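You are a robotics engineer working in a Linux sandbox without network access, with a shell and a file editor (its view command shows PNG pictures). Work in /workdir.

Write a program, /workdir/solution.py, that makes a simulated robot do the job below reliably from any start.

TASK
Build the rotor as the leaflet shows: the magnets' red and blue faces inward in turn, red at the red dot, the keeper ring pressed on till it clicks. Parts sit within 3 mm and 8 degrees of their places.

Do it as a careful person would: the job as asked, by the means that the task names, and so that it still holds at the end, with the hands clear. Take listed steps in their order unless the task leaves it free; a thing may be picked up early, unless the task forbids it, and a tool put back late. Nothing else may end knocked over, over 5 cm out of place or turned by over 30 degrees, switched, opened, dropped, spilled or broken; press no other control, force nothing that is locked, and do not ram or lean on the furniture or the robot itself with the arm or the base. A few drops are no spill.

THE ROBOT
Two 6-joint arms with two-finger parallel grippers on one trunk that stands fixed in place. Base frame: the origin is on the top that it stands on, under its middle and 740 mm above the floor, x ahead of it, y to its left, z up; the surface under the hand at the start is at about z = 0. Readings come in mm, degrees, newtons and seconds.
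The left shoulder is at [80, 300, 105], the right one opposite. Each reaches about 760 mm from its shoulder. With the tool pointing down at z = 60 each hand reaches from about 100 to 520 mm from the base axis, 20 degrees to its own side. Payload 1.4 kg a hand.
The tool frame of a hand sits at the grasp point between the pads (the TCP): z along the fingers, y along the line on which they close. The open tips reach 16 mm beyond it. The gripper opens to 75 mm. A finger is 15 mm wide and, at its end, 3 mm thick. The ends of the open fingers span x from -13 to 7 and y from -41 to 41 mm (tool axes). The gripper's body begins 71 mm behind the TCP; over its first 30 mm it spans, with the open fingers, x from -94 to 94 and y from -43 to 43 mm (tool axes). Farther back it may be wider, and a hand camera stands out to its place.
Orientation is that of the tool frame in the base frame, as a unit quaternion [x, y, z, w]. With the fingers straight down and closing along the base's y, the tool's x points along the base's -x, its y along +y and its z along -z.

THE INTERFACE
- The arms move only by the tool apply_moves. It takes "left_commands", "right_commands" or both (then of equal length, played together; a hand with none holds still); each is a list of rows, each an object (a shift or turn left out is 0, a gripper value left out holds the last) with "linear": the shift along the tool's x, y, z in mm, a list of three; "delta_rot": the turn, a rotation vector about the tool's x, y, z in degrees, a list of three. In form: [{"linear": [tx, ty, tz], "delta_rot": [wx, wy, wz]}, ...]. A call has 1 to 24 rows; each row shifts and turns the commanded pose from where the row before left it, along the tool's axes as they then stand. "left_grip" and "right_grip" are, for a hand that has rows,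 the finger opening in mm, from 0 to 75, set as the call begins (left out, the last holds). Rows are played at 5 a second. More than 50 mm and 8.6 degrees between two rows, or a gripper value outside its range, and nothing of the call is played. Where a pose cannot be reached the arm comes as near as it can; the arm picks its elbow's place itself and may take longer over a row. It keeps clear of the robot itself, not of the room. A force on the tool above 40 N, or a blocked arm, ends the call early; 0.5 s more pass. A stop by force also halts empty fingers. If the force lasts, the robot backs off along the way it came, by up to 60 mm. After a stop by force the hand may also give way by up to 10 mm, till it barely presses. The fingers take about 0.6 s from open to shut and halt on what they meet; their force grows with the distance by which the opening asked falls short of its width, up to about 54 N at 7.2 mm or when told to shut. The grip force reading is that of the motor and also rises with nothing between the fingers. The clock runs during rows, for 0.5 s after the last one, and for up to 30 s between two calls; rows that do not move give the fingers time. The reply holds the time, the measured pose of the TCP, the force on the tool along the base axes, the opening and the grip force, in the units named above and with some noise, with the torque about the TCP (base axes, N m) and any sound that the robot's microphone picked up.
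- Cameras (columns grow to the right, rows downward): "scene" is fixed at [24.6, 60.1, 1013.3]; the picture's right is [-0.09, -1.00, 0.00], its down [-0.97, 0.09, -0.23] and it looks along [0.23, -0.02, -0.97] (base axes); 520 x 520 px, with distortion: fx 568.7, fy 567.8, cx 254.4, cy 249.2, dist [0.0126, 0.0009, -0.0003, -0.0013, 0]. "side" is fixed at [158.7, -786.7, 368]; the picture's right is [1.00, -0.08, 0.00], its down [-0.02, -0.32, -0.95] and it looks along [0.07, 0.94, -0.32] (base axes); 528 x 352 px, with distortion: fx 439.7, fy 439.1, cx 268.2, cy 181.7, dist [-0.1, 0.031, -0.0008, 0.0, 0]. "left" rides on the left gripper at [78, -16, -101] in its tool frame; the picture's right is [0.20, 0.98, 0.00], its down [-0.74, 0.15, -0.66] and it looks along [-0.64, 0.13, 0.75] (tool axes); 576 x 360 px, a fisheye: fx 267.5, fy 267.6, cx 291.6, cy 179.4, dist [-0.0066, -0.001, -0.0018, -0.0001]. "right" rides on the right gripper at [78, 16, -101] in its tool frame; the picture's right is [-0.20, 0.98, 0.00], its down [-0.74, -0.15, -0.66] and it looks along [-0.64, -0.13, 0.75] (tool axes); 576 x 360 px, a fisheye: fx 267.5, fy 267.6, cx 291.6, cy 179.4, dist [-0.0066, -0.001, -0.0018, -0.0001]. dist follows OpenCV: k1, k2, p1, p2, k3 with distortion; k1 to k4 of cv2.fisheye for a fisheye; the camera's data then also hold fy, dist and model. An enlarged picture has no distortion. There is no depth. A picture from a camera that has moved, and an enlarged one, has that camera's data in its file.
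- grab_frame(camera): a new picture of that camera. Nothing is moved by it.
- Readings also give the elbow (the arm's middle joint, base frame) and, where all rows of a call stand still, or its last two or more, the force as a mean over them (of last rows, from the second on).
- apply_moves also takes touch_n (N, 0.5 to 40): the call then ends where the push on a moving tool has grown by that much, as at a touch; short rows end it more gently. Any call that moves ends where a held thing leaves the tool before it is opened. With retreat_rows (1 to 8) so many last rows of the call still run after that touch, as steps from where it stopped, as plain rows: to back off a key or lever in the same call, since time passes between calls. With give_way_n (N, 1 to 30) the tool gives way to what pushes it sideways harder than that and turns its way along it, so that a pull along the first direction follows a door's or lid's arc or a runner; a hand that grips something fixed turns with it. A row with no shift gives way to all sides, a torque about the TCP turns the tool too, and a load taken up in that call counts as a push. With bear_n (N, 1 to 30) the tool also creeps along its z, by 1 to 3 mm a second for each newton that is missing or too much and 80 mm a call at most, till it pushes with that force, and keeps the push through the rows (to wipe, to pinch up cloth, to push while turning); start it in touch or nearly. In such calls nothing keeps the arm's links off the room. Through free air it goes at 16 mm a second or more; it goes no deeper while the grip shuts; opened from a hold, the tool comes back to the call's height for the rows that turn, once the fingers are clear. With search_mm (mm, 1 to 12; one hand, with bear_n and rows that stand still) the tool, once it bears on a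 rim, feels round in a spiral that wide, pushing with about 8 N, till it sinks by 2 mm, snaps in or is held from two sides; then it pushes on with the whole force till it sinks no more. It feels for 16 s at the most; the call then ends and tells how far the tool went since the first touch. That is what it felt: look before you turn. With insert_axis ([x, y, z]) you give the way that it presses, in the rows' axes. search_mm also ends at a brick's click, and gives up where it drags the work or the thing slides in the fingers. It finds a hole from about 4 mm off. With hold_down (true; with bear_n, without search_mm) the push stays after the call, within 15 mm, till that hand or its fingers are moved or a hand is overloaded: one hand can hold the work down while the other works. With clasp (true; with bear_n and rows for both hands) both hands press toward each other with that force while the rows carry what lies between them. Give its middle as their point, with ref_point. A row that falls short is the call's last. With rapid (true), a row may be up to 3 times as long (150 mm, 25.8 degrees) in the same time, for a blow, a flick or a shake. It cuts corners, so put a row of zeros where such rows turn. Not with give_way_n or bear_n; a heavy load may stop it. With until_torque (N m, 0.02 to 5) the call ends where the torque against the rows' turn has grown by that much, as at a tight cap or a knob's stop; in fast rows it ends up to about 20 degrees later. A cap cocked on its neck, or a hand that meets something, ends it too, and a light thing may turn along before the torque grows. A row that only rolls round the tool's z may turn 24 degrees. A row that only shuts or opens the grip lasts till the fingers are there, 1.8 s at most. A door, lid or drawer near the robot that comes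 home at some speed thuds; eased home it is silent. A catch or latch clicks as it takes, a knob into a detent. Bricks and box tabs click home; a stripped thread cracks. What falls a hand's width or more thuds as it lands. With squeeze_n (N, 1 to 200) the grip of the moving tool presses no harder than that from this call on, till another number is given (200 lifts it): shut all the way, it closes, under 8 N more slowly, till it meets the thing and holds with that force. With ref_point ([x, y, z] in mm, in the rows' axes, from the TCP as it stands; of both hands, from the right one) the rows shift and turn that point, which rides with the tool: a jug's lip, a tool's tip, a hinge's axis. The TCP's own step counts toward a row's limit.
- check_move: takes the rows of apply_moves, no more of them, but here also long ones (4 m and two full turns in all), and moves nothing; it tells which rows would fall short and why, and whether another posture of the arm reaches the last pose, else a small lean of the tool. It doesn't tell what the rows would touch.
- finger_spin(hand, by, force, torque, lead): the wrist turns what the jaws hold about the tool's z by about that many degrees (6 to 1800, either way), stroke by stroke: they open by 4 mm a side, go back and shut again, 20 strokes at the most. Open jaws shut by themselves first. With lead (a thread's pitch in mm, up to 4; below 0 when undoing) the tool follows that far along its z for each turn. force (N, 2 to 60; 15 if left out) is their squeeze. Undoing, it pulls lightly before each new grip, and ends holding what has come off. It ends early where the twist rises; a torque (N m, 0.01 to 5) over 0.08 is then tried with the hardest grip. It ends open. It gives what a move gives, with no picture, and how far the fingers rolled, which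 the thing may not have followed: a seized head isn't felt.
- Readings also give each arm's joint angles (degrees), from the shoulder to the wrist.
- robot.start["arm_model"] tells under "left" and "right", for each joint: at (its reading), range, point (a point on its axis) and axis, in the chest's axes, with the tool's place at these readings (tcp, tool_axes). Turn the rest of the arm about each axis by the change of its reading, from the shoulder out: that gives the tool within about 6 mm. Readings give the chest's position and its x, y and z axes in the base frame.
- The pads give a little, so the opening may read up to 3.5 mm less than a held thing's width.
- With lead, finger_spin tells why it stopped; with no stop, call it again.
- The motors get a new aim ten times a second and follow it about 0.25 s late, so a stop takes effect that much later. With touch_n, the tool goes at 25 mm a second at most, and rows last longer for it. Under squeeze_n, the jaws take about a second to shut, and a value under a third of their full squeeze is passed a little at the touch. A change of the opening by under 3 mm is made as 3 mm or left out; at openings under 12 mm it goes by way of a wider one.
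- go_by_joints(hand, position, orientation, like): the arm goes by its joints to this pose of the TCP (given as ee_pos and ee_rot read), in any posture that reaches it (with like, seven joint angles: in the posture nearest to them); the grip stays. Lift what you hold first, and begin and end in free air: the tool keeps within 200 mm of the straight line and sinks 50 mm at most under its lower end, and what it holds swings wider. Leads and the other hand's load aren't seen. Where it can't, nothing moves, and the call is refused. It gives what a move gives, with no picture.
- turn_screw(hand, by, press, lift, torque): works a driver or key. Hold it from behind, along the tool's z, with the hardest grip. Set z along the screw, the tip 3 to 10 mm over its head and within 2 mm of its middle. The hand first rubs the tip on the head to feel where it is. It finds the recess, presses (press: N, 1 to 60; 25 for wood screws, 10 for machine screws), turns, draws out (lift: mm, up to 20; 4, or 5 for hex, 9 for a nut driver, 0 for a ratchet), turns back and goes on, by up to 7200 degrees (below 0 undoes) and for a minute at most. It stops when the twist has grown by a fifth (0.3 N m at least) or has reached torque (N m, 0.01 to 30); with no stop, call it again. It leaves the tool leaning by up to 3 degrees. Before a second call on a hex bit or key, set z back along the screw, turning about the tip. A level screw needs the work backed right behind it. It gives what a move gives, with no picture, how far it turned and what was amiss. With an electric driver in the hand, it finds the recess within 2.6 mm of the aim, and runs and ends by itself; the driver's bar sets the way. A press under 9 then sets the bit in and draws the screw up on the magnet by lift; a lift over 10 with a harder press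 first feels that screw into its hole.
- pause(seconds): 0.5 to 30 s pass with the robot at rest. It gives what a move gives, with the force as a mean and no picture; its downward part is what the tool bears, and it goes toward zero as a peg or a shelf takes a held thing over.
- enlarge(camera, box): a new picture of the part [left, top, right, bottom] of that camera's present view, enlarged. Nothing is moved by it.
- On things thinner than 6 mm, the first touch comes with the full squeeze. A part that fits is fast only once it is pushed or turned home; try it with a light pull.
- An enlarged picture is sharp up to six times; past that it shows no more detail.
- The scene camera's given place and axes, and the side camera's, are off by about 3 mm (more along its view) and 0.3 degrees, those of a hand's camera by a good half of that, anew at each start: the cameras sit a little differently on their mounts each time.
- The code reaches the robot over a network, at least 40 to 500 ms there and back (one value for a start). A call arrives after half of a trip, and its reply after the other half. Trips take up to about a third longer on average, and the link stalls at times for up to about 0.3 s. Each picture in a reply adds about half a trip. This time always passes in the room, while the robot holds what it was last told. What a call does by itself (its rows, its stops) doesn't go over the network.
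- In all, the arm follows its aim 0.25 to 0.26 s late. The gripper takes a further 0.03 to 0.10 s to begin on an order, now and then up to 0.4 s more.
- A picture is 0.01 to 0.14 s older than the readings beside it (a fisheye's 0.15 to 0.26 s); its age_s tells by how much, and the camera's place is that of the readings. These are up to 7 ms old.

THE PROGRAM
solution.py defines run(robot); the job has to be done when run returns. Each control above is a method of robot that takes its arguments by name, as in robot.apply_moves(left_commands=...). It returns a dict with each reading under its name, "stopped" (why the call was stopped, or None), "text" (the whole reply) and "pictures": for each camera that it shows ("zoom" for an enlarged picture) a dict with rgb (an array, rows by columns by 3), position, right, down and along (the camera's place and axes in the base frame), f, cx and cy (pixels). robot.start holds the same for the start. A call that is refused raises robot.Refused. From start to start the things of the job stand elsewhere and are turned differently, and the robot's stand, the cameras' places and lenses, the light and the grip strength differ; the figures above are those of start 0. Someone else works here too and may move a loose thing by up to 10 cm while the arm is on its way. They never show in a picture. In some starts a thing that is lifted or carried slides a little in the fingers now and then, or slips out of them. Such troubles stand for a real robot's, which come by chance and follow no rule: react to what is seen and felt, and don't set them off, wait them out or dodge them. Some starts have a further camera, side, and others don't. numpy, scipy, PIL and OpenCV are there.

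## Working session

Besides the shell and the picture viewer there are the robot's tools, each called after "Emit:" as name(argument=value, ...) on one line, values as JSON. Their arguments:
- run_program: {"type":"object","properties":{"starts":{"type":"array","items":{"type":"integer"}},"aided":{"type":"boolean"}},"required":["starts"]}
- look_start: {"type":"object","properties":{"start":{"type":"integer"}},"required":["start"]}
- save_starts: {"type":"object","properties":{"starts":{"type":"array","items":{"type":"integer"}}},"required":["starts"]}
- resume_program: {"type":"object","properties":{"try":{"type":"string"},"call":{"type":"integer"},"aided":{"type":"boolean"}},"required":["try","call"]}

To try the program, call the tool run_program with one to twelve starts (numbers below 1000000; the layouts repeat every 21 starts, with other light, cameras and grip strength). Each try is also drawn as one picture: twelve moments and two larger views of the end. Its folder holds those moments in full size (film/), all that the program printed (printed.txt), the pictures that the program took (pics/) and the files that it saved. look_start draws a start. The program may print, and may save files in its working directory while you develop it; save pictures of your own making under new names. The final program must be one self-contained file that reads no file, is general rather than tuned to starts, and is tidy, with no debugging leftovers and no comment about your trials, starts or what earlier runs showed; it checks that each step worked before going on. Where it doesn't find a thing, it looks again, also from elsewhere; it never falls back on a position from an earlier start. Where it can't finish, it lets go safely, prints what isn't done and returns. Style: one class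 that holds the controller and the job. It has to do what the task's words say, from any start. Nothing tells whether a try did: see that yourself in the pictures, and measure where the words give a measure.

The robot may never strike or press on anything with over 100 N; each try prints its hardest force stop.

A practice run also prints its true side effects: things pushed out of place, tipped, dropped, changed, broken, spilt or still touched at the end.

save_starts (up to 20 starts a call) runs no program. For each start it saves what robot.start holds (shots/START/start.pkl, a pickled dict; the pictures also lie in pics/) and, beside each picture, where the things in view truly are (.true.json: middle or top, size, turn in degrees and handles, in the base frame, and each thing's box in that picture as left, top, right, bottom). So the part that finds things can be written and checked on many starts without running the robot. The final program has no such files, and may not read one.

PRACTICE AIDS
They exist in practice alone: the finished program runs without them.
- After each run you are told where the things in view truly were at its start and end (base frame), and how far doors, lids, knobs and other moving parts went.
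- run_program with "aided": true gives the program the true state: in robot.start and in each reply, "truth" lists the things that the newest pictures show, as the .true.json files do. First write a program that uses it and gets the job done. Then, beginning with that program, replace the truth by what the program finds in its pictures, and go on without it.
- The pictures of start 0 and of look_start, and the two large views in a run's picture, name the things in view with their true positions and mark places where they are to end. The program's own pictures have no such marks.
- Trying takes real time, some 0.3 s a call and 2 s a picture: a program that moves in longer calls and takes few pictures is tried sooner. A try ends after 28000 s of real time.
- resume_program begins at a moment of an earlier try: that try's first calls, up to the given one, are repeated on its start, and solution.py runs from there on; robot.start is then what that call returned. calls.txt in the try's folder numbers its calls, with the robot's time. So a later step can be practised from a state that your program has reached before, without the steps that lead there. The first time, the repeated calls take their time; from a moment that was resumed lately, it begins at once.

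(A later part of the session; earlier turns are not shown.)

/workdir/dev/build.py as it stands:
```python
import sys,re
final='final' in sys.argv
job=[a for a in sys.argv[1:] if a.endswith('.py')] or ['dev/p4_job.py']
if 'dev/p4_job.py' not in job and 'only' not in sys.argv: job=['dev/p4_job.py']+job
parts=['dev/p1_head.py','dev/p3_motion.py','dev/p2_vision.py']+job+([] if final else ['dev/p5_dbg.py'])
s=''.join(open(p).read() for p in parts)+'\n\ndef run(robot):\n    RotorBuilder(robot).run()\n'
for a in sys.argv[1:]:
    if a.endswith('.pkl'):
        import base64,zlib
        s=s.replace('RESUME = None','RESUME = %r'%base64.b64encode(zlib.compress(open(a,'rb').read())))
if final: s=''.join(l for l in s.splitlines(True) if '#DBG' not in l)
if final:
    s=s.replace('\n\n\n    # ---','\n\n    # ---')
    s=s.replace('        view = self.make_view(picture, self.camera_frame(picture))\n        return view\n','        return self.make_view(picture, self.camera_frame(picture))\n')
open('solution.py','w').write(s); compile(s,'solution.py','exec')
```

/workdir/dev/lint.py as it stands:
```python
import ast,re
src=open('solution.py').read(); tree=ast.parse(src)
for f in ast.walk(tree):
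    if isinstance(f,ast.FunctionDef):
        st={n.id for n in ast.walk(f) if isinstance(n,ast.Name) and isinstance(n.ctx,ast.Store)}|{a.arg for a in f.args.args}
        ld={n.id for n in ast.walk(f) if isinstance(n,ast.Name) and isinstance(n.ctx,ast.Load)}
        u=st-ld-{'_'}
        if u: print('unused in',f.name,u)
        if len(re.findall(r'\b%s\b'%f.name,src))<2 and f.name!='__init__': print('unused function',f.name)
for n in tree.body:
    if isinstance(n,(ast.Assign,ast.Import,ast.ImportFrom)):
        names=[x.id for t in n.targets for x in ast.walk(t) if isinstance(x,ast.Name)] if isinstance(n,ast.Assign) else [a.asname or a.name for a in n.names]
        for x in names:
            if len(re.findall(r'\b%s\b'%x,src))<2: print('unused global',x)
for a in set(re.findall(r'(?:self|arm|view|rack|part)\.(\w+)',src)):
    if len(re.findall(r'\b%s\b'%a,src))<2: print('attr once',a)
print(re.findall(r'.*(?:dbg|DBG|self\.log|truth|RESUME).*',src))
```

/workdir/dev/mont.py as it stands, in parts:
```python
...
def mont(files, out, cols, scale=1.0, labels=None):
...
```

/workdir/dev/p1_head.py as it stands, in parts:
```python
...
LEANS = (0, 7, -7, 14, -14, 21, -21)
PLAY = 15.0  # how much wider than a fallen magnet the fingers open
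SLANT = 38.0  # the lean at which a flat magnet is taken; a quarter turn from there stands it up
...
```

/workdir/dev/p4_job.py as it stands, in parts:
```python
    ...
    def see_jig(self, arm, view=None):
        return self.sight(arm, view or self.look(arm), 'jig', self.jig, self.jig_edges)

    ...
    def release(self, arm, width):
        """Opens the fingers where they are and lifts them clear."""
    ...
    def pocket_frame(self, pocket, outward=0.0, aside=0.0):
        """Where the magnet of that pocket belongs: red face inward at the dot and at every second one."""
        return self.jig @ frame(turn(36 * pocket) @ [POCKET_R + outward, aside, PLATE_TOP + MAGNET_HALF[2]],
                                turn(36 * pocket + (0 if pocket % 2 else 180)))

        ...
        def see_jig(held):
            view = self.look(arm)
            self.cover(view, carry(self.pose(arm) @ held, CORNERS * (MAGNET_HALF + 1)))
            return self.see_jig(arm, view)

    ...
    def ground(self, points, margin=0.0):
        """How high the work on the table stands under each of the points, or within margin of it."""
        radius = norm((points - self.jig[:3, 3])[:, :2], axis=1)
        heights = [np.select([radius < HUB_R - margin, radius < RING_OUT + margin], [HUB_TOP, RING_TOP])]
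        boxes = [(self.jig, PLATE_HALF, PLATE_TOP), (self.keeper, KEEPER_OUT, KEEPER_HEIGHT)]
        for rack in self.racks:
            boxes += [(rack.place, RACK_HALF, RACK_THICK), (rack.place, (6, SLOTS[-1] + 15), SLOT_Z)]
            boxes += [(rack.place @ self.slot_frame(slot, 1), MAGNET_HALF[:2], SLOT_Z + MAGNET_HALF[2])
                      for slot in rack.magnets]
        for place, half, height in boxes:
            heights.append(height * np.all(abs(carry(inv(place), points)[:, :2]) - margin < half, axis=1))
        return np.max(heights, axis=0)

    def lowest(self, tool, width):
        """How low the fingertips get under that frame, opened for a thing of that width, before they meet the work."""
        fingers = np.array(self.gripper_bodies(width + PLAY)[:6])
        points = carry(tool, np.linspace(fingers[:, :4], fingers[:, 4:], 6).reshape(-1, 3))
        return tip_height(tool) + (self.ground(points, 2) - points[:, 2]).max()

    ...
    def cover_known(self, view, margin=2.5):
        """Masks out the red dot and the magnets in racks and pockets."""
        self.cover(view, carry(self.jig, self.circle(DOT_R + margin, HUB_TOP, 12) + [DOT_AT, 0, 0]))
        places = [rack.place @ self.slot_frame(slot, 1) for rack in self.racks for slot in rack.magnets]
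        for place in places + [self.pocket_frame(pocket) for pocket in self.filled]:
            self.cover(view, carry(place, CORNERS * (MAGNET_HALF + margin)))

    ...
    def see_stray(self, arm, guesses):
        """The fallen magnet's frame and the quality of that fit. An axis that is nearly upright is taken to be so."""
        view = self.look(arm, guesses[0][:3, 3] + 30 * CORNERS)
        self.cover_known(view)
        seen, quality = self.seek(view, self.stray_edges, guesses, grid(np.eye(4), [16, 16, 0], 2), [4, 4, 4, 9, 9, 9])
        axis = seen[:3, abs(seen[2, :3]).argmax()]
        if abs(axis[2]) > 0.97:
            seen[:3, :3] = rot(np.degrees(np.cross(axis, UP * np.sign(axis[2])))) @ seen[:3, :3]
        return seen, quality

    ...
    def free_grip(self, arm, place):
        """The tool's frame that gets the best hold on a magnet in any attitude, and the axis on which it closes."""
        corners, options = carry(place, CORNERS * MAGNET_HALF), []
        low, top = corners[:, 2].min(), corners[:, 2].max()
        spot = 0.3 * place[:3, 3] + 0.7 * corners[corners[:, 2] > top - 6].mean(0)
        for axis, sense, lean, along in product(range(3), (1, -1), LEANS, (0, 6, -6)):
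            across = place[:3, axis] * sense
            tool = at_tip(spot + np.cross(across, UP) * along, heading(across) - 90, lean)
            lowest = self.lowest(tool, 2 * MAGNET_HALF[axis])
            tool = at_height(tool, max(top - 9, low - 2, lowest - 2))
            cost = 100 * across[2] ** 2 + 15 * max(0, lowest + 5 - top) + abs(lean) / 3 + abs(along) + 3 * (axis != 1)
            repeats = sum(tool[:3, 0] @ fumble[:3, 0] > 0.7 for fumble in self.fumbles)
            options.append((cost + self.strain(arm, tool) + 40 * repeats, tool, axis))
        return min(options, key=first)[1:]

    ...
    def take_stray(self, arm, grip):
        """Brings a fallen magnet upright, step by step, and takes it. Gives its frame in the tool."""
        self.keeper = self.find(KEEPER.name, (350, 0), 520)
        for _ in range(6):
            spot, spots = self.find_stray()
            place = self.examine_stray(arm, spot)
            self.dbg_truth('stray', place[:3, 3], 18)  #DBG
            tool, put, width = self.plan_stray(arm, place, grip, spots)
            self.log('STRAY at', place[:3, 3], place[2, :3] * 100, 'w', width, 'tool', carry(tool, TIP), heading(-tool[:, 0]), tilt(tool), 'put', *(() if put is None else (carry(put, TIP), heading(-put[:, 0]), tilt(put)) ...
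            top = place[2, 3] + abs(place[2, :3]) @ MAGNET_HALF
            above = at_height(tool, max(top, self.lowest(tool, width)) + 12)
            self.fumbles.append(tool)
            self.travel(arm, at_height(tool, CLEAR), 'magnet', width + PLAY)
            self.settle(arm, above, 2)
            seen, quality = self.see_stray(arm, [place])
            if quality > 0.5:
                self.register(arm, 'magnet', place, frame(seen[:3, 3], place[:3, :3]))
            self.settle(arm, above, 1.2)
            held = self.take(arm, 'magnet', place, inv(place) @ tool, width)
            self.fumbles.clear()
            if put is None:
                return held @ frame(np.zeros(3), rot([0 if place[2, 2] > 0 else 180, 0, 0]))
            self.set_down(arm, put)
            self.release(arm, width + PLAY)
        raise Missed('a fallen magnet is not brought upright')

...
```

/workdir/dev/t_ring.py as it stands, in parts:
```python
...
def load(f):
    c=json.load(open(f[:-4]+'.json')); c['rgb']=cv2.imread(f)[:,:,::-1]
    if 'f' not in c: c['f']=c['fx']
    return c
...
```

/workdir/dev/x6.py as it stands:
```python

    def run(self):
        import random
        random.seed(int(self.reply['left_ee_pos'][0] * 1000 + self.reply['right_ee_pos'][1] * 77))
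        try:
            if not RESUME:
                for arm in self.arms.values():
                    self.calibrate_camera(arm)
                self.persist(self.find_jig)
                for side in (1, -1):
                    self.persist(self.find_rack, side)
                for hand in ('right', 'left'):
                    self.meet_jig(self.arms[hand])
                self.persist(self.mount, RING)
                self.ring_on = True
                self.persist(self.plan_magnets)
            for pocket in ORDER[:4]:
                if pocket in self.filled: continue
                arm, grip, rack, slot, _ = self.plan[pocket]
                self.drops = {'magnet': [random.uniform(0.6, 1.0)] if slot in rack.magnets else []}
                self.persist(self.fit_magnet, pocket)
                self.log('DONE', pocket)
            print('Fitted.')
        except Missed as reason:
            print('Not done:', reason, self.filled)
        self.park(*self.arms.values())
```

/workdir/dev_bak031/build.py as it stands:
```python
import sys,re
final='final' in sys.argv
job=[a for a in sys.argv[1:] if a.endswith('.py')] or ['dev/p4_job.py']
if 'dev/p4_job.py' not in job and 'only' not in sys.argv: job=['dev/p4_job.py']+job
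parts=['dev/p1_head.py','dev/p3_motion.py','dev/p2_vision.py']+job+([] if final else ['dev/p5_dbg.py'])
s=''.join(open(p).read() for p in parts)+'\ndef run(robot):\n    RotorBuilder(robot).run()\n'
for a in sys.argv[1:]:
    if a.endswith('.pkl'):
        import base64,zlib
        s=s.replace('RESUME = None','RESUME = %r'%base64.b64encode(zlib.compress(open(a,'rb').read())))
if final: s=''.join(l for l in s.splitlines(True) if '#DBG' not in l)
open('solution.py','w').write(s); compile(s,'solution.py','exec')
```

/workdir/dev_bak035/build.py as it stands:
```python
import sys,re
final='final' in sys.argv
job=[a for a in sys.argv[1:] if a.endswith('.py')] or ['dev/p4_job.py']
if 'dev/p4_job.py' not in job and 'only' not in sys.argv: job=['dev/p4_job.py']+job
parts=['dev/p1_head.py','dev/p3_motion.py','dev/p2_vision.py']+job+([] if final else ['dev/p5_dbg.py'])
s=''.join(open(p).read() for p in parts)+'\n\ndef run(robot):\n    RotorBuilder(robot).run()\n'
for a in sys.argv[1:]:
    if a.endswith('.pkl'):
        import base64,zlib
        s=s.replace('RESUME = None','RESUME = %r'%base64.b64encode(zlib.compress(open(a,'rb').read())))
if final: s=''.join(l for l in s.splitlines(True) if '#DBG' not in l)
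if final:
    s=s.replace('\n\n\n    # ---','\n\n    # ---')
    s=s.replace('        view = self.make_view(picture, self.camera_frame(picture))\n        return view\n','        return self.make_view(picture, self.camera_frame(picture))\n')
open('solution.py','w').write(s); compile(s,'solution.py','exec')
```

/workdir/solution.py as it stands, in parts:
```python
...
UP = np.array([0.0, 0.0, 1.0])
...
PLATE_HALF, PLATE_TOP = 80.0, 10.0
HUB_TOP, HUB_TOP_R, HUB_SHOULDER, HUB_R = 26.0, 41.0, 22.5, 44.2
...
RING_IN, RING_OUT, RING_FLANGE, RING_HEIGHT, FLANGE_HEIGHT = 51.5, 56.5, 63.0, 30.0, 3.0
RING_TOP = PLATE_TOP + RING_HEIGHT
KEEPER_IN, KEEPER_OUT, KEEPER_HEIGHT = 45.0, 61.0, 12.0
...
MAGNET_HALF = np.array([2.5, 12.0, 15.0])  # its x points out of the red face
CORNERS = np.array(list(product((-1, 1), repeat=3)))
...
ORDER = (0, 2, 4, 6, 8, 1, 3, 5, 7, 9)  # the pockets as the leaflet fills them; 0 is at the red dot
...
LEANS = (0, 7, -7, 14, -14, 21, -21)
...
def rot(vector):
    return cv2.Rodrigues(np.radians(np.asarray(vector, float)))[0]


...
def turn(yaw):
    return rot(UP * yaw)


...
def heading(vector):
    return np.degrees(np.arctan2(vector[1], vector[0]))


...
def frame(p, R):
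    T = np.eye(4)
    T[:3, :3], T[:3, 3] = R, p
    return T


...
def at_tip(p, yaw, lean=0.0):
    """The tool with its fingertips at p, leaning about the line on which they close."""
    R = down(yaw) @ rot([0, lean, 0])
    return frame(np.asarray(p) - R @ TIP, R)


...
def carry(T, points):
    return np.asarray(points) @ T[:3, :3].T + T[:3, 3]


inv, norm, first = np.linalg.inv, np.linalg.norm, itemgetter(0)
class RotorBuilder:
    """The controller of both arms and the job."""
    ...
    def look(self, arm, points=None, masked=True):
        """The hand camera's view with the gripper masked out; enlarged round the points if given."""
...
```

```bash
cd /workdir && ls runs/044_start7 runs/044_start16 | head -60; grep -nE "STRAY|seek|stray|MISSED|DONE|DROP" runs/044_start7/log.txt | cut -c1-260 | head -70
```

```text
runs/044_start16:
calls.txt
film
film.png
fit_000_0.jpg
fit_002_0.jpg
fit_004_0.jpg
fit_006_0.jpg
fit_007_0.jpg
fit_008_0.jpg
fit_010_0.jpg
fit_012_0.jpg
fit_013_0.jpg
fit_013_1.jpg
fit_014_0.jpg
fit_014_1.jpg
fit_015_0.jpg
fit_015_1.jpg
fit_017_0.jpg
fit_017_1.jpg
fit_018_0.jpg
fit_019_0.jpg
fit_020_0.jpg
fit_021_0.jpg
fit_022_0.jpg
fit_023_0.jpg
fit_024_0.jpg
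fit_025_0.jpg
fit_028_0.jpg
fit_028_1.jpg
fit_028_2.jpg
fit_028_3.jpg
fit_028_4.jpg
fit_028_5.jpg
fit_030_0.jpg
fit_031_0.jpg
fit_032_0.jpg
fit_033_0.jpg
fit_034_0.jpg
fit_035_0.jpg
fit_036_0.jpg
fit_039_0.jpg
fit_039_1.jpg
fit_039_2.jpg
fit_039_3.jpg
fit_039_4.jpg
fit_039_5.jpg
fit_041_0.jpg
fit_042_0.jpg
fit_043_0.jpg
fit_044_0.jpg
fit_045_0.jpg
fit_046_0.jpg
fit_047_0.jpg
fit_050_0.jpg
fit_050_1.jpg
fit_050_2.jpg
fit_050_3.jpg
fit_050_4.jpg
fit_050_5.jpg
128:[   86 p19] DROP magnet 0.96
131:[   90 p19] MISSED dropped on purpose
156:[  108 p27] stray 0.92 [327.3  37.2   0. ]
164:[  113 p28] seek 0.60 [322.3  27.   45.7] [  6.8  54.6 -83.5] 0.64 [332.3  30.8  39.3] [-39.5  10.1  91.3]
172:[  119 p29] seek 0.45 [337.3  31.6  39.7] [-50.1  85.7  11.8] 0.67 [338.   31.8  37.8] [-52.4  83.8  15.4]
180:[  127 p30] seek 0.46 [332.1  24.2  36.4] [-89.8  16.7 -40.6] 0.64 [334.3  24.5  40.9] [-98.6  14.1   8.5]
182:[  127 p31] STRAY at [338.   31.8  37.8] [-52.4  83.8  15.4] w 30.00 tool [342.6  32.4  42.4] -142.44 0.00 put [357.3 183.5  18.3] 0.00 0.00
187:[  136 p32] seek 0.33 [342.4  29.2  38.1] [-57.7  79.7  17.8]
200:[  146 p32] MISSED the fingers did not close on the part
226:[  166 p40] stray 0.92 [327.3  35.2   0. ]
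234:[  171 p41] seek 0.56 [326.6  34.4  44.5] [-51.9  42.4 -74.2] 0.63 [329.6  32.7  39.4] [-42.3   8.8  90.2]
242:[  177 p42] seek 0.68 [334.1  32.   40.3] [-42.7  89.5  12.9] 0.69 [335.3  32.8  37.5] [-45.5  88.1  12.8]
250:[  185 p43] seek 0.39 [330.2  26.1  35.5] [-89.7  15.4 -41.4] 0.66 [332.6  26.5  40.3] [-98.3  16.1   8.3]
252:[  185 p44]    TRUTH stray steel r [320.0, 30.0, 25.0] yaw 165.00 tilt 0 [10.0, 40.0]
253:[  185 p44]    TRUTH stray rotor m [319.0, 38.0, 29.0] yaw -138.00 tilt 90 [26.0, 31.0]
254:[  185 p44] STRAY at [335.3  32.8  37.5] [-45.5  88.1  12.8] w 30.00 tool [339.5  33.   42.1] 38.93 0.00 put [364.6 286.7  18.3] 0.00 0.00
259:[  198 p45] seek 0.48 [335.   32.4  37.7] [-44.   89.7   3.8]
272:[  208 p45] MISSED the fingers did not close on the part
298:[  230 p53] stray 0.92 [327.3  35.2   0. ]
306:[  235 p54] seek 0.55 [327.1  34.2  44.7] [-52.5  42.6 -73.7] 0.64 [330.5  32.   39.9] [-39.9   7.3  91.4]
314:[  242 p55] seek 0.67 [335.3  32.9  37.9] [-44.5  88.6  12.8] 0.68 [334.3  32.3  40. ] [-42.4  89.7  12.8]
322:[  250 p56] seek 0.41 [330.6  26.6  35.7] [-89.6  16.2 -41.4] 0.67 [333.   27.2  40.8] [-98.   17.1  10. ]
324:[  250 p57]    TRUTH stray steel r [320.0, 30.0, 25.0] yaw 165.00 tilt 0 [10.0, 40.0]
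325:[  250 p57]    TRUTH stray rotor m [319.0, 38.0, 29.0] yaw -138.00 tilt 90 [26.0, 31.0]
326:[  250 p57] STRAY at [334.3  32.3  40. ] [-42.4  89.7  12.8] w 5.00 tool [336.5  35.3  44.8] -54.48 0.00 put [350.2 180.7  15.3] 86.52 25.00
331:[  259 p58] seek 0.16 [337.4  34.5  39.9] [-33.3  92.8  16.5]
336:[  264 p58] MISSED the fingers did not close on the part
362:[  284 p66] stray 0.92 [327.3  35.2   0. ]
370:[  289 p67] seek 0.57 [331.1  30.7  39.8] [-41.9   9.8  90.3] 0.57 [327.6  32.9  44.9] [-52.9  43.2 -73. ]
378:[  295 p68] seek 0.67 [337.2  31.4  37.4] [-45.9  87.7  14.3] 0.69 [336.   30.7  39.9] [-43.3  89.   14.4]
386:[  303 p69] seek 0.48 [331.   23.4  35.6] [-90.3  15.3 -40.1] 0.67 [333.5  24.1  40.9] [-98.6  14.5   8. ]
388:[  303 p70]    TRUTH stray steel r [320.0, 30.0, 25.0] yaw 165.00 tilt 0 [10.0, 40.0]
389:[  303 p70] STRAY at [336.   30.7  39.9] [-43.3  89.   14.4] w 30.00 tool [340.   30.9  44.8] -141.38 0.00 put [358.1 183.5  18.8] -0.00 0.00
394:[  311 p71] seek 0.12 [341.9  31.3  40.7] [-41.8  90.3  10.4]
401:[  318 p71] MISSED the fingers did not close on the part
427:[  337 p79] stray 0.92 [327.3  35.2   0. ]
435:[  342 p80] seek 0.54 [326.8  34.7  44.7] [-52.8  42.5 -73.6] 0.56 [330.1  32.7  39.7] [-42.3   9.2  90.2]
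443:[  348 p81] seek 0.68 [334.   32.   40.2] [-42.1  89.9  11.7] 0.68 [335.3  32.8  37.4] [-45.   88.6  11.6]
451:[  356 p82] seek 0.44 [329.8  25.9  35.2] [-90.1  14.7 -40.7] 0.69 [332.3  26.7  40.7] [-98.2  16.4   9.2]
453:[  356 p83]    TRUTH stray steel r [320.0, 30.0, 25.0] yaw 165.00 tilt 0 [10.0, 40.0]
454:[  356 p83]    TRUTH stray rotor m [319.0, 38.0, 29.0] yaw -138.00 tilt 90 [26.0, 31.0]
455:[  356 p83] STRAY at [332.3  26.7  40.7] [-100.     0.1    0.1] w 24.00 tool [332.3  26.7  36.1] -45.26 0.00 put [361.3 181.2  -2. ] 90.00 0.00
460:[  367 p84] seek 0.82 [332.8  30.6  33.8] [-99.9   2.5  -3.6]
488:[  399 p90] stray 0.86 [343.3 183.2   0. ]
496:[  402 p91] seek 0.70 [353.8 184.9  10.3] [-99.9   0.3  -4.2] 1.00 [353.  185.1  11.8] [-100.    -2.3    1.3]
498:[  402 p92]    TRUTH stray rotor m [337.0, 185.0, 3.0] yaw -1.00 tilt 90 [0.0, 5.0]
499:[  402 p92] STRAY at [353.  185.1   2.5] [-100.   -0.    0.] w 24.00 tool [353.1 193.1   1.4] 89.08 38.00 put [361.3 180.1  20. ] -90.00 52.00
506:[  414 p93] seek 0.74 [354.5 198.8   1.7] [-100.     3.     0.2]
549:[  458 p99] stray 0.50 [359.3 185.2   0. ]
557:[  462 p100] seek 0.60 [366.4 183.5  17.5] [ 1.4 -7.6 99.7] 0.64 [369.8 183.3  15.2] [ 1.7  5.8 99.8]
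565:[  466 p101] seek 0.77 [366.4 192.6  15.7] [ 2.4 -2.2 99.9] 0.93 [364.8 190.1  22. ] [  0.5  -0.9 100. ]
567:[  466 p102] STRAY at [364.8 190.1  15. ] [  0.  -0. 100.] w 5.00 tool [364.8 190.1  23.5] -0.39 0.00 put
573:[  471 p103] seek 0.76 [364.2 187.1  14.5] [ -0.6  -0.7 100. ]
658:[  513 p119] DONE 0
683:[  535 p121] DROP magnet 0.86
686:[  540 p121] MISSED dropped on purpose
713:[  562 p129] stray 0.63 [343.3 107.2   0. ]
721:[  566 p130] seek 0.99 [339.9 105.   26.2] [   0.1    0.6 -100. ] 0.99 [340.1 104.9  25.9] [  0.1  -0.7 100. ]
723:[  566 p131]    TRUTH stray rotor m [330.0, 109.0, 25.0] yaw -5.00 tilt 0 [10.0, 40.0]
724:[  566 p131] STRAY at [339.7 105.1  26.6] [  0.   0. 100.] w 5.00 tool [339.7 105.1  35.1] -4.90 0.00 put
729:[  572 p132] seek 0.94 [342.3 106.6  26.4] [  0.8  -0.4 100. ]
771:[  597 p140] DONE 2
788:[  612 p142] DROP magnet 0.73
791:[  615 p142] MISSED dropped on purpose
818:[  634 p150] stray 0.75 [277.3  89.2   0. ]
826:[  639 p151] seek 1.00 [274.4  91.7  25.6] [  0.7  -0.5 100. ] 1.00 [274.4  91.6  25.4] [  0.7  -0.6 100. ]
828:[  639 p152]    TRUTH stray rotor m [266.0, 90.0, 25.0] yaw 64.00 tilt 0 [10.0, 40.0]
829:[  639 p152] STRAY at [274.4  91.7  25.6] [  0.  -0. 100.] w 5.00 tool [274.4  91.7  34.1] -115.89 0.00 put
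834:[  648 p153] seek 1.00 [273.8  85.9  25.7] [  0.2  -1.2 100. ]
873:[  671 p160] DONE 4
```

```bash
cd /workdir && cat dev/p5_dbg.py; cat dev/t_ring.py | head -40; grep -nE "STRAY|seek|stray|MISSED|DONE|DROP" runs/044_start16/log.txt | cut -c1-260 | tail -32
```

```text
    # DEBUG
    npic = 0
    looks = []

    def log(self, *a):
        np.set_printoptions(suppress=True, precision=1, linewidth=200)
        with open('log.txt', 'a') as f:
            print('[%5.0f p%d]' % (self.reply['time_s'], self.npic), *[('%.2f' % x if isinstance(x, (float, np.floating)) else x) for x in a], file=f)

    def dbg_call(self, aims, grip):
        self.ncall = getattr(self, 'ncall', 0) + 1
        std = ('ee_pos', 'ee_rot', 'wrist_force', 'moment', 'gripper_', 'joint angles', 'elbow', 'chest', 'time_s', 'joints allow', 'mean force', 'stopped', 'stops so far')
        extra = ['!!' + l for l in self.reply['text'].split('\n') if l and not any(k in l.split(':')[0] for k in std)]
        for h in aims:
            a = self.arms[h]; T = self.pose(a)
            self.log('  mv', h[0], len(aims[h]), 'tip', carry(T, TIP), 'tilt', rotvec(T[:3, :3] @ down(heading(-T[:, 0])).T)[:2], 'yaw %.1f' % heading(-T[:, 0]), 'w', a.width, 'F', self.reply[h + '_wrist_force'], self.reply['stopped'] or '', *extra)

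    def dbg_look(self, arm, view):
        self.npic += 1
        self.looks.append(dict(n=self.npic, hand=arm and arm.name, lens={k: v for k, v in view.lens.items() if k != 'rgb'}, pose=view.pose, tool=arm and self.pose(arm), width=arm and arm.width,
                               shift=arm and arm.mount_fix, jig=self.jig, racks=pickle.dumps(self.racks), filled=set(self.filled), ring_on=self.ring_on, fits=[], time=self.reply['time_s']))
        pickle.dump(self.looks[:-1] if self.npic % 5 else self.looks, open('looks.pkl', 'wb'))

    def dbg_fit(self, view, local, edges, seen, hit, miss, x, quality):
        im = view.rgb.astype(np.uint8)[:, :, ::-1]; s = 2 if view.lens.get('model') else 1.5
        im = cv2.resize(im, None, fx=s, fy=s, interpolation=cv2.INTER_CUBIC)
        m = cv2.resize(view.clear, im.shape[1::-1], interpolation=cv2.INTER_NEAREST).astype(np.uint8)
        cv2.drawContours(im, cv2.findContours(m, cv2.RETR_LIST, cv2.CHAIN_APPROX_NONE)[0], -1, (128, 128, 128), 1)
        st = seen.astype(int); st[np.flatnonzero(hit)[abs(miss) < 1.2]] = 2
        for u, k in zip(self.project(view.lens, carry(local, edges[:, :3])), st):
            if abs(u).max() < 3000:
                cv2.circle(im, tuple(int(v) for v in np.round((u + .5) * s - .5)), 1, [(255, 160, 0), (255, 0, 255), (0, 255, 255)][k], -1)
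        n = len(self.looks[-1]['fits']) if self.looks else 0
        if self.looks: self.looks[-1]['fits'].append((local, x, quality))
        cv2.imwrite('fit_%03d_%d.jpg' % (self.npic, n), im, [cv2.IMWRITE_JPEG_QUALITY, 88])
        self.log('fit', x, 'q', quality, 'n', int(seen.sum()))

    def dbg_truth(self, what, near, r=70):
        if 'truth' not in self.reply: return
        t = self.robot.grab_frame(camera='scene').get('truth') or []; self.npic += 1
        for x in t:
            if norm(np.array(x['centre'][:2]) - near[:2]) < r:
                self.log('   TRUTH', what, x['name'][:7], x['centre'], 'yaw', x.get('yaw'), 'tilt', x.get('tilt'), x.get('foot_top_z'))

    drops = {}

    def dbg_drop(self, arm, part, target):
        name = getattr(part, 'name', part)
        if self.drops.get(name):
            share = self.drops[name].pop(0)
            if share is None: return
            aims = self.route(arm, at_height(target, CLEAR), 20)
            k = max(1, int(round(share * (len(aims) - 1))))
            self.log('DROP', name, share)
            self.play({arm.name: aims[:k]})
            arm.load = None
            self.play({arm.name: (aims[k:] + aims[-1:] * 3)[:3]}, arm.width + 8)
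            raise Missed('dropped on purpose')

    def dbg_side(self, points):
        lens = self.lenses.get('side')
        if lens:
            self.robot.enlarge(camera='side', box=self.box_round(lens, self.camera_frame(lens), points)); self.npic += 1

    def dbg_save(self, name):
        d = {k: v for k, v in self.__dict__.items() if k not in ('robot',)}
        d['lenses'] = {k: dict(v, rgb=np.zeros(v['rgb'].shape[:2], bool)) for k, v in self.lenses.items()}
        d['reply'] = {k: v for k, v in self.reply.items() if k not in ('pictures', 'truth')}
        pickle.dump(d, open('state_%s_%d.pkl' % (name, self.robot.n), 'wb'))
        self.log('STATE', name, self.robot.n)

    def dbg_load(self):
        import base64, zlib
        self.__dict__.update(pickle.loads(zlib.decompress(base64.b64decode(RESUME)))); self.npic = 0


class Counted:
    def __init__(self, robot):
        self.r, self.n, self.start, self.Refused = robot, 0, robot.start, robot.Refused

    def __getattr__(self, name):
        def call(**k):
            self.n += 1
            return getattr(self.r, name)(**k)
        return call

RESUME = None
import sys,json,cv2,numpy as np
sys.path.insert(0,'.')
import solution as S
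def load(f):
    c=json.load(open(f[:-4]+'.json')); c['rgb']=cv2.imread(f)[:,:,::-1]
    if 'f' not in c: c['f']=c['fx']
    return c
B=S.RotorBuilder.__new__(S.RotorBuilder)
def view(f):
    p=load(f); return B.make_view(p,B.camera_frame(p))
if __name__=='__main__':
    d='runs/035_start96/pics/'
    v=view(d+'017_scene.png')
    t=B.template('ring')
    s,p=B.match(v,t,(350,0),520); print('plain',s,p[:2,3])
    s,p=B.match(v,t,(357,422),20); print('plain local',s,p[:2,3])
    pts,w=t
    g=B.sample(v.classes[:,:,-1].copy(),B.pixels(v,S.carry(p,pts)))
    k=0
    for n in (72,48,24,36,48): print(n,g[k:k+n].mean().round(2)); k+=n
    uv=B.pixels(v,np.array([[357,422,15.]]))[0].astype(int)
    crop=np.s_[uv[1]-45:uv[1]+45,uv[0]-45:uv[0]+45]
    a=v.rgb[crop][:,:,::-1].astype(np.uint8); b=cv2.cvtColor(((v.classes[crop][:,:,-1]+1)*127).astype(np.uint8),cv2.COLOR_GRAY2BGR)
    start=load(d+'000_scene.png')
    change=abs(cv2.GaussianBlur(v.rgb-start['rgb'],(0,0),0.8)).max(2)
    full0=((v.classes[:,:,-1]+1)*127).astype(np.uint8)
    v.classes[:,:,-1]=np.maximum(v.classes[:,:,-1],np.clip((12-change)/4,-1,1))
    s,p=B.match(v,t,(350,0),520); print('change',s,p[:2,3])
    full1=((v.classes[:,:,-1]+1)*127).astype(np.uint8)
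    top=cv2.resize(np.hstack([a,b]),(1040,520),interpolation=cv2.INTER_CUBIC)
    cv2.imwrite('dev/m.png',np.vstack([top,cv2.cvtColor(np.hstack([full0,full1]),cv2.COLOR_GRAY2BGR)]))
115:[   91 p19] MISSED dropped on purpose
140:[  109 p27] stray 0.95 [346.6  66.    0. ]
148:[  114 p28] seek 0.64 [341.3  67.2  35.3] [97.4 21.2 -7.8] 0.76 [345.   64.3  25.8] [99.8  6.3  0. ]
150:[  114 p29]    TRUTH stray rotor m [342.0, 54.0, 29.0] yaw -70.00 tilt 90 [26.0, 31.0]
151:[  114 p29] STRAY at [345.   64.3  25.8] [100.   0.   0.] w 24.00 tool [339.3  62.2  36.1] 20.50 21.00 put [360.6 188.   12.7] -90.00 21.00
156:[  124 p30] seek 0.82 [345.3  67.1  24.9] [100.   -0.4   0.2]
162:[  129 p30] MISSED the fingers did not close on the part
189:[  153 p38] stray 0.94 [348.6  68.    0. ]
197:[  157 p39] seek 0.69 [340.5  68.2  38.4] [96.6 24.7 -7.9] 0.82 [345.1  64.   25.8] [99.7  7.5 -1. ]
199:[  157 p40]    TRUTH stray rotor m [342.0, 54.0, 29.0] yaw -70.00 tilt 90 [26.0, 31.0]
200:[  157 p40] STRAY at [345.1  64.   25.8] [100.   0.  -0.] w 24.00 tool [339.5  61.9  36.1] -159.43 21.00 put [360.6 188.   12.7] 90.00 21.00
205:[  170 p41] seek 0.64 [345.6  66.3  26. ] [99.9 -1.  -3.8]
211:[  175 p41] MISSED the fingers did not close on the part
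237:[  196 p49] stray 0.94 [348.6  68.    0. ]
245:[  201 p50] seek 0.38 [335.7  71.   43. ] [  2.4  24.  -97. ] 0.69 [341.6  67.4  35.1] [97.4 21.3 -7.6]
253:[  208 p51] seek 0.48 [337.7  62.9  45. ] [48.6 47.7 73.2] 0.80 [344.3  67.2  25.6] [100.   -0.    0.6]
255:[  208 p52]    TRUTH stray rotor m [342.0, 54.0, 29.0] yaw -70.00 tilt 90 [26.0, 31.0]
256:[  208 p52] STRAY at [344.3  67.2  25.6] [100.  -0.   0.] w 30.00 tool [342.3  72.9  36.1] -69.79 21.00 put [354.6 326.   13. ] -0.00 21.00
261:[  219 p53] seek 0.80 [344.3  64.6  24. ] [100.    2.   -0.3]
267:[  225 p53] MISSED the fingers did not close on the part
293:[  244 p61] stray 0.94 [346.6  66.    0. ]
301:[  249 p62] seek 0.69 [341.2  67.5  36.7] [96.8 23.6 -8.1] 0.82 [345.5  64.   25.4] [99.7  7.4 -1.3]
303:[  249 p63]    TRUTH stray rotor m [342.0, 54.0, 29.0] yaw -70.00 tilt 90 [26.0, 31.0]
304:[  249 p63] STRAY at [345.5  64.   25.4] [100.   0.  -0.] w 24.00 tool [339.8  61.9  36.1] 20.71 21.00 put [360.6 188.   13.2] -90.00 21.00
309:[  260 p64] seek 0.82 [345.4  67.2  24.5] [100.   -0.2  -0.1]
315:[  265 p64] MISSED the fingers did not close on the part
342:[  288 p72] stray 0.94 [346.6  66.    0. ]
350:[  293 p73] seek 0.71 [340.7  67.2  36.9] [96.9 23.2 -8. ] 0.80 [344.8  63.7  25.7] [99.7  7.5 -1.1]
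352:[  293 p74]    TRUTH stray rotor m [342.0, 54.0, 29.0] yaw -70.00 tilt 90 [26.0, 31.0]
353:[  293 p74] STRAY at [344.8  63.7  25.7] [100.   0.  -0.] w 24.00 tool [339.2  61.6  36.1] -159.38 21.00 put [360.6 188.   12.8] 90.00 21.00
358:[  306 p75] seek 0.68 [344.9  65.3  26.4] [99.9 -1.  -3.9]
368:[  313 p75] MISSED the fingers did not close on the part
```

```bash
cd /workdir && cat dev/mont.py && ls runs/044_start7/fit_02[789]* runs/044_start7/fit_03[0-2]* && sed -n 156,200p runs/044_start7/log.txt | cut -c1-200 && python3 - <<'E'
import sys;sys.path.insert(0,'dev')
import cv2
from mont import mont
fs=['runs/044_start7/fit_028_5.jpg','runs/044_start7/fit_029_5.jpg','runs/044_start7/fit_030_5.jpg','runs/044_start7/fit_084_0.jpg']
ims=[cv2.resize(cv2.imread(f),(520,520)) for f in fs]
mont(ims,'dev/m.png',2,1,[f[-13:] for f in fs])
E
```

```text
import sys, cv2, numpy as np
def mont(files, out, cols, scale=1.0, labels=None):
    ims=[cv2.imread(f) if isinstance(f,str) else f for f in files]
    ims=[cv2.resize(i,None,fx=scale,fy=scale,interpolation=cv2.INTER_AREA if scale<1 else cv2.INTER_CUBIC) for i in ims]
    h=max(i.shape[0] for i in ims); w=max(i.shape[1] for i in ims)
    rows=(len(ims)+cols-1)//cols
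    M=np.zeros((rows*h,cols*w,3),np.uint8)
    for k,i in enumerate(ims):
        r,c=divmod(k,cols); M[r*h:r*h+i.shape[0],c*w:c*w+i.shape[1]]=i
        if labels: cv2.putText(M,str(labels[k]),(c*w+4,r*h+16),0,0.5,(0,255,255),1)
    cv2.imwrite(out,M)
if __name__=='__main__':
    import os
    mont(sys.argv[4:],sys.argv[1],int(sys.argv[2]),float(sys.argv[3]),[os.path.basename(f) for f in sys.argv[4:]])
runs/044_start7/fit_028_0.jpg
runs/044_start7/fit_028_1.jpg
runs/044_start7/fit_028_2.jpg
runs/044_start7/fit_028_3.jpg
runs/044_start7/fit_028_4.jpg
runs/044_start7/fit_028_5.jpg
runs/044_start7/fit_029_0.jpg
runs/044_start7/fit_029_1.jpg
runs/044_start7/fit_029_2.jpg
runs/044_start7/fit_029_3.jpg
runs/044_start7/fit_029_4.jpg
runs/044_start7/fit_029_5.jpg
runs/044_start7/fit_030_0.jpg
runs/044_start7/fit_030_1.jpg
runs/044_start7/fit_030_2.jpg
runs/044_start7/fit_030_3.jpg
runs/044_start7/fit_030_4.jpg
runs/044_start7/fit_030_5.jpg
runs/044_start7/fit_032_0.jpg
[  108 p27] stray 0.92 [327.3  37.2   0. ]
[  113 p27]   mv l 17 tip [324.5  34.4  69.9] tilt [-0.5  0.7] yaw -44.4 w 75.00 F [-2.5, 2.9, -0.6] 
[  113 p28] fit [-1.4  0.5  0.8 -5.4 -0.4 -5.1] q 0.43 n 81
[  113 p28] fit [-0.8 -0.1 -1.  -3.4 -0.1  7.6] q 0.60 n 73
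[  113 p28] fit [-1.2  1.1  1.3 -3.   1.6  1.7] q 0.31 n 70
[  113 p28] fit [-0.  -0.8 -0.9  9.5 -9.  -5.7] q 0.64 n 58
[  113 p28] fit [-0.8 -0.3 -0.6  2.3 -4.4 -6. ] q 0.41 n 70
[  113 p28] fit [ 0.5 -1.2 -1.6  6.3 -3.4  3.3] q 0.26 n 72
[  113 p28] seek 0.60 [322.3  27.   45.7] [  6.8  54.6 -83.5] 0.64 [332.3  30.8  39.3] [-39.5  10.1  91.3]
[  119 p28]   mv l 11 tip [327.9  36.7  72.8] tilt [-0.1 -0.7] yaw 15.3 w 75.00 F [2.9, -3.1, 1.8] 
[  119 p29] fit [ 0.9  1.5  1.1 -5.   0.3 -2.5] q 0.22 n 78
[  119 p29] fit [ 0.7 -0.4 -0.4  6.6  0.6  2.1] q 0.45 n 64
[  119 p29] fit [ 2.1  0.4  0.5 -1.   4.3  4. ] q 0.29 n 73
[  119 p29] fit [-1.1  0.6 -0.9 -3.9  1.3  5.4] q 0.25 n 63
[  119 p29] fit [ 0.7  0.7 -0.  -8.3 -3.4  0.1] q 0.67 n 58
[  119 p29] fit [-0.4 -0.5 -0.8 -7.4 -0.8  4.3] q 0.38 n 68
[  119 p29] seek 0.45 [337.3  31.6  39.7] [-50.1  85.7  11.8] 0.67 [338.   31.8  37.8] [-52.4  83.8  15.4]
[  127 p29]   mv l 20 tip [325.9  35.   74.3] tilt [-0.6  0.1] yaw -104.2 w 75.00 F [2.1, -3.0, 0.8] 
[  127 p30] fit [ -3.8   1.6  -0.3   1.7  14.6 -12. ] q 0.64 n 87
[  127 p30] fit [  0.2  -1.7   0.3  -0.1   4.8 -10.6] q 0.46 n 87
[  127 p30] fit [  2.3  -0.7   0.1 -12.3  -2.    2.3] q 0.36 n 73
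[  127 p30] fit [-0.7  0.6  0.5  1.6 -1.2  0.4] q 0.12 n 50
[  127 p30] fit [ 2.2 -1.2 -1.  13.1  0.5  0.3] q 0.38 n 50
[  127 p30] fit [ 3.3  0.5 -1.3  1.9  1.9 -2.9] q 0.32 n 50
[  127 p30] seek 0.46 [332.1  24.2  36.4] [-89.8  16.7 -40.6] 0.64 [334.3  24.5  40.9] [-98.6  14.1   8.5]
[  127 p30] register [ 0.  0. -0.] [0. 0. 0.]
[  127 p31] STRAY at [338.   31.8  37.8] [-52.4  83.8  15.4] w 30.00 tool [342.6  32.4  42.4] -142.44 0.00 put [357.3 183.5  18.3] 0.00 0.00
[  135 p31]   mv l 8 tip [343.   31.6  75.4] tilt [-0.2 -0.8] yaw -142.4 w 45.00 F [1.3, -2.7, 0.8] 
[  136 p31]   mv l 3 tip [341.3  31.5  61.7] tilt [0.2 0.1] yaw -142.4 w 45.00 F [-0.1, 0.2, 1.3] 
[  136 p31] try l 0 [-1.2 -0.9 -1.7] bias [-0.1 -0.4 -0.   0.1  0.  -0. ] fr [ 2.9 11.5  6.6  7.2  5.7  4. ]
[  136 p32] fit [-0.2  0.2  0.7 -4.   3.4 -3. ] q 0.33 n 76
[  136 p32] seek 0.33 [342.4  29.2  38.1] [-57.7  79.7  17.8]
[  137 p32]   mv l 2 tip [342.   33.5  64.3] tilt [0.  0.2] yaw -142.3 w 45.00 F [0.5, -0.6, -1.1] 
[  137 p32] try l 0 [-0.5  1.1  0.9] bias [-0.  -0.3 -0.  -0.   0.1 -0. ] fr [ 2.8 11.2  6.6  6.7  5.6  4.1]
[  138 p32]   mv l 2 tip [343.1  29.3  63.1] tilt [-0.4 -0.4] yaw -142.7 w 45.00 F [-1.2, 1.0, 1.1] 
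[  138 p32] try l 1 [ 0.4 -2.9 -0.4] bias [-0.1 -0.3 -0.   0.2  0.1 -0. ] fr [ 2.4 11.1  6.6  5.5  5.6  4.1]
[  139 p32]   mv l 2 tip [341.5  33.4  63.5] tilt [0.2 0.1] yaw -142.2 w 45.00 F [-1.1, 0.8, -1.3] 
[  139 p32] try l 2 [-1.1  1.   0. ] bias [-0.1 -0.3 -0.1  0.1  0.  -0.1] fr [ 2.6 11.   6.7  5.2  5.6  4.1]
[  140 p32]   mv l 2 tip [343.6  30.1  65. ] tilt [-0.2 -0.2] yaw -142.5 w 45.00 F [-2.9, 2.2, -0.1] 
[  140 p32] try l 3 [ 1.  -2.2  1.5] bias [-0.2 -0.4  0.1  0.1  0.  -0.1] fr [ 2.6 10.7  5.4  5.5  5.6  4.1]
[  142 p32]   mv l 2 tip [343.1  32.2  64.5] tilt [-0.3 -0.2] yaw -142.4 w 45.00 F [2.2, -3.0, 0.9] 
[  142 p32] try l 4 [ 0.5 -0.1  1. ] bias [-0.1 -0.3  0.1  0.1  0.  -0.1] fr [ 2.5 10.1  5.   5.   5.6  4.1]
[  144 p32]   mv l 7 tip [342.   32.1  42.5] tilt [ 0.1 -0.1] yaw -142.5 w 45.00 F [0.1, -0.7, 0.8] 
[  146 p32]   mv l 6 tip [342.   31.8  41.1] tilt [0.3 0. ] yaw -142.5 w 0.00 F [-0.7, -0.4, 1.4] 
[  146 p32] MISSED the fingers did not close on the part
```

View /workdir/dev/m.png

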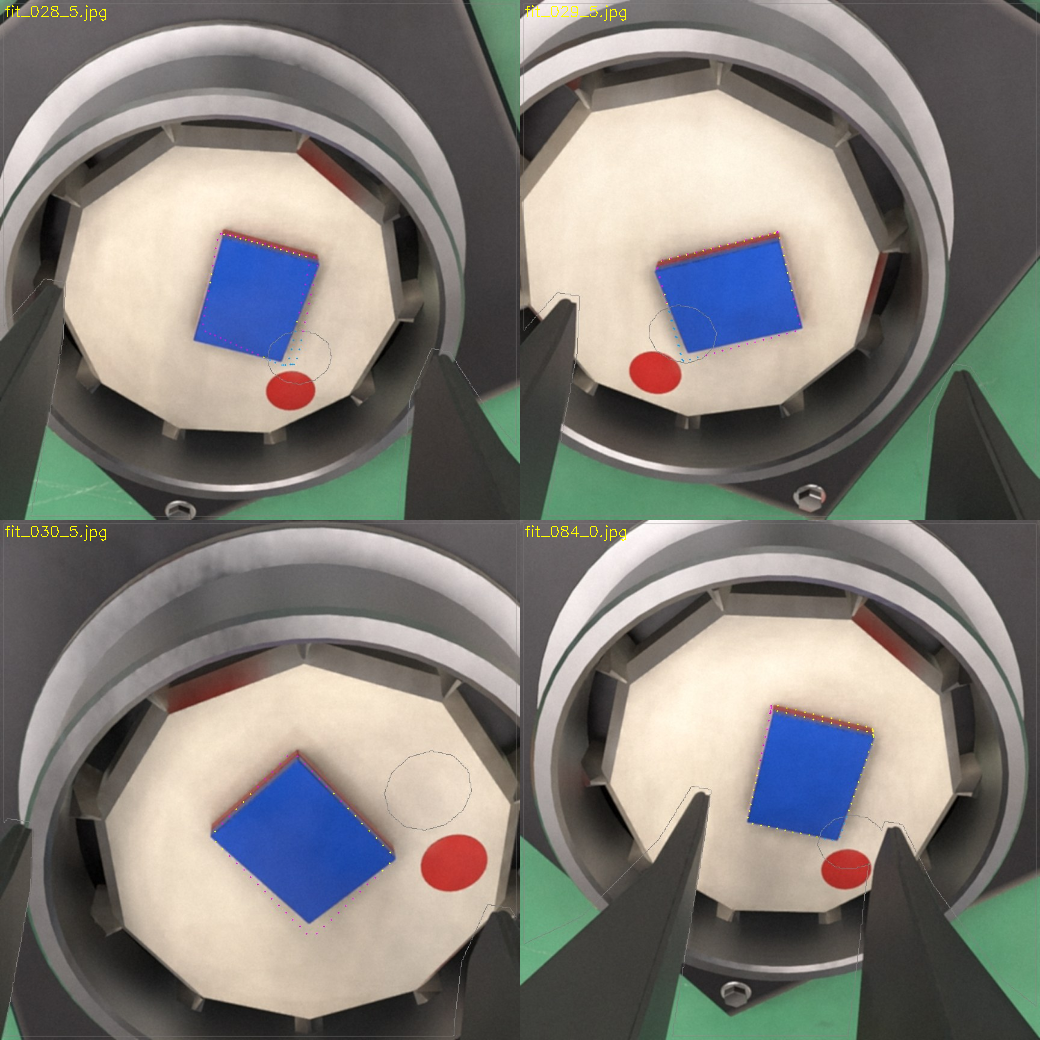

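```bash
cd /workdir && cp -r dev dev_bak044 && python3 - <<'E'
p='dev/p4_job.py'; s=open(p).read()
def rep(a,b):
    global s
    assert s.count(a)==1,(s.count(a),a)
    s=s.replace(a,b)
rep("""        heights = [np.select([radius < HUB_R - margin, radius < RING_OUT + margin], [HUB_TOP, RING_TOP])]
        boxes = [(self.jig, PLATE_HALF, PLATE_TOP), (self.keeper, KEEPER_OUT, KEEPER_HEIGHT)]
""","""        heights = [np.select([radius < RING_IN - margin, radius < RING_OUT + margin], [HUB_TOP, RING_TOP])]
        boxes = [(self.jig, PLATE_HALF, PLATE_TOP), (self.keeper, KEEPER_OUT, KEEPER_HEIGHT)]
        boxes += [(self.pocket_frame(pocket), MAGNET_HALF[:2], RING_TOP) for pocket in self.filled]
""")
rep("""        view = self.look(arm, guesses[0][:3, 3] + 30 * CORNERS)
        self.cover_known(view)
""","""        if norm((guesses[0] - self.jig)[:2, 3]) < PLATE_HALF:
            self.see_jig(arm)
        view = self.look(arm, guesses[0][:3, 3] + 30 * CORNERS)
        self.cover_known(view)
""")
open(p,'w').write(s)
E
python3 dev/build.py && cat > dev/t_free.py <<'E'
import sys,pickle,glob,numpy as np
sys.path.insert(0,'.')
import solution as S
from solution import *
np.set_printoptions(suppress=True,precision=1,linewidth=200)
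B=S.RotorBuilder.__new__(S.RotorBuilder)
f=sorted(glob.glob('runs/044_start16/state_missed*'))[1]
B.__dict__.update(pickle.load(open(f,'rb'))); B.fumbles=[]; B.log=lambda *a:None
arm=B.plan[0][0]
print('jig',B.jig[:3,3],arm.name,B.filled)
rng=np.random.default_rng(0)
for filled in (set(),set(ORDER[:5]),set(ORDER[:9])):
    B.filled=filled; bad=0; out=[]
    for k in range(40):
        lim=51.5 if not filled else 45
        while True:
            yaw=rng.uniform(0,360); r=rng.uniform(10,40); a=rng.uniform(0,360)
            place=frame(B.jig[:3,3]+turn(a)@[r,0,28.5],turn(yaw)@rot([0,90,0]))
            c=carry(place,CORNERS*MAGNET_HALF)
            if (B.ground(c)<30).all() and norm((c-B.jig[:3,3])[:,:2],axis=1).max()>lim-4: break
        tool,axis=B.free_grip(arm,place)
        out.append(B.lowest(tool,2*MAGNET_HALF[axis]))
    print(len(filled),np.sort(out).round(0))
E
python3 dev/t_free.py
```

```text
jig [324.6  40.    0. ] left set()
0 [26. 26. 26. 26. 26. 26. 26. 26. 26. 26. 26. 26. 26. 26. 26. 26. 26. 26. 26. 26. 26. 26. 26. 26. 26. 26. 26. 26. 27. 27. 27. 31. 31. 31. 36. 36. 36. 36. 36. 40.]
5 [26. 26. 26. 26. 26. 26. 26. 26. 26. 26. 26. 26. 26. 26. 26. 26. 26. 26. 26. 26. 26. 26. 26. 26. 26. 26. 26. 26. 26. 26. 26. 26. 27. 27. 28. 32. 36. 36. 36. 36.]
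9 [26. 26. 26. 26. 26. 26. 26. 26. 26. 26. 26. 26. 26. 26. 26. 26. 26. 26. 26. 26. 26. 26. 26. 26. 26. 26. 26. 26. 27. 27. 27. 28. 28. 31. 36. 40. 40. 40. 40. 40.]
```

```bash
cd /workdir && cat > dev/t_free.py <<'E'
import sys,pickle,glob,numpy as np
sys.path.insert(0,'.')
import solution as S
from solution import *
np.set_printoptions(suppress=True,precision=1,linewidth=200)
B=S.RotorBuilder.__new__(S.RotorBuilder)
f=sorted(glob.glob('runs/044_start16/state_missed*'))[1]
B.__dict__.update(pickle.load(open(f,'rb'))); B.fumbles=[]; B.log=lambda *a:None
arm=B.plan[0][0]
rng=np.random.default_rng(0)
def best(place,alongs,play):
    S.PLAY=play; o=[]
    for axis,sense,lean,along in product((1,2),(1,-1),LEANS,alongs):
        across=place[:3,axis]*sense
        if abs(along)>MAGNET_HALF[3-axis]-1: continue
        tool=at_tip(place[:3,3]+np.cross(across,UP)*along,heading(across)-90,lean)
        o.append(B.lowest(tool,2*MAGNET_HALF[axis]))
    return min(o)
for filled in (set(),set(ORDER[:5]),set(ORDER[:9])):
    B.filled=filled; P=[]
    for k in range(100):
        lim=51.5 if len(filled)<6 else 45
        while True:
            yaw=rng.uniform(0,360); r=rng.uniform(10,40); a=rng.uniform(0,360)
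            place=frame(B.jig[:3,3]+turn(a)@[r,0,28.5],turn(yaw)@rot([0,90,0]))
            c=carry(place,CORNERS*MAGNET_HALF)
            if (B.ground(c)<30).all() and norm((c-B.jig[:3,3])[:,:2],axis=1).max()>lim-4: break
        P.append(place)
    for alongs,play in (((0,6,-6),15),((0,6,-6,11,-11),15),((0,6,-6),10),((0,6,-6,11,-11),10),((0,6,-6),7),((0,6,-6,11,-11),7)):
        print(len(filled),alongs,play,sum(best(p,alongs,play)>29 for p in P))
E
python3 dev/t_free.py
```

```text
0 (0, 6, -6) 15 21
0 (0, 6, -6, 11, -11) 15 7
0 (0, 6, -6) 10 23
0 (0, 6, -6, 11, -11) 10 13
0 (0, 6, -6) 7 22
0 (0, 6, -6, 11, -11) 7 12
5 (0, 6, -6) 15 67
5 (0, 6, -6, 11, -11) 15 40
5 (0, 6, -6) 10 51
5 (0, 6, -6, 11, -11) 10 30
5 (0, 6, -6) 7 38
5 (0, 6, -6, 11, -11) 7 24
9 (0, 6, -6) 15 41
9 (0, 6, -6, 11, -11) 15 25
9 (0, 6, -6) 10 24
9 (0, 6, -6, 11, -11) 10 12
9 (0, 6, -6) 7 18
9 (0, 6, -6, 11, -11) 7 10
```

```bash
cd /workdir && python3 - <<'E'
def edit(p,*pairs):
    s=open(p).read()
    for a,b in pairs:
        assert s.count(a)==1,(s.count(a),a)
        s=s.replace(a,b)
    open(p,'w').write(s)
edit('dev/p4_job.py',
 ("LEANS, (0, 6, -6)):","LEANS, (0, 6, -6, 11, -11)):"),
 ("            self.release(arm, width + PLAY)\n","            self.release(arm, width + 15)\n"))
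edit('dev/p1_head.py',("PLAY = 15.0","PLAY = 11.0"))
E
python3 dev/build.py dev/x6.py && python3 dev/lint.py | cut -c1-300
```

```text
unused in run {'grip'}
unused in dbg_call {'grip'}
unused function dbg_side
unused function __getattr__
['import pickle, time  #DBG', '        self.robot = Counted(robot)  #DBG', '        if RESUME: return self.dbg_load()  #DBG', '            self.dbg_call(aims, grip)  #DBG', "            self.log('try', arm.name[0], count, (self.pose(arm) - target)[:3, 3], 'bias', arm.bias, 'fr', arm.friction * 10)  
```

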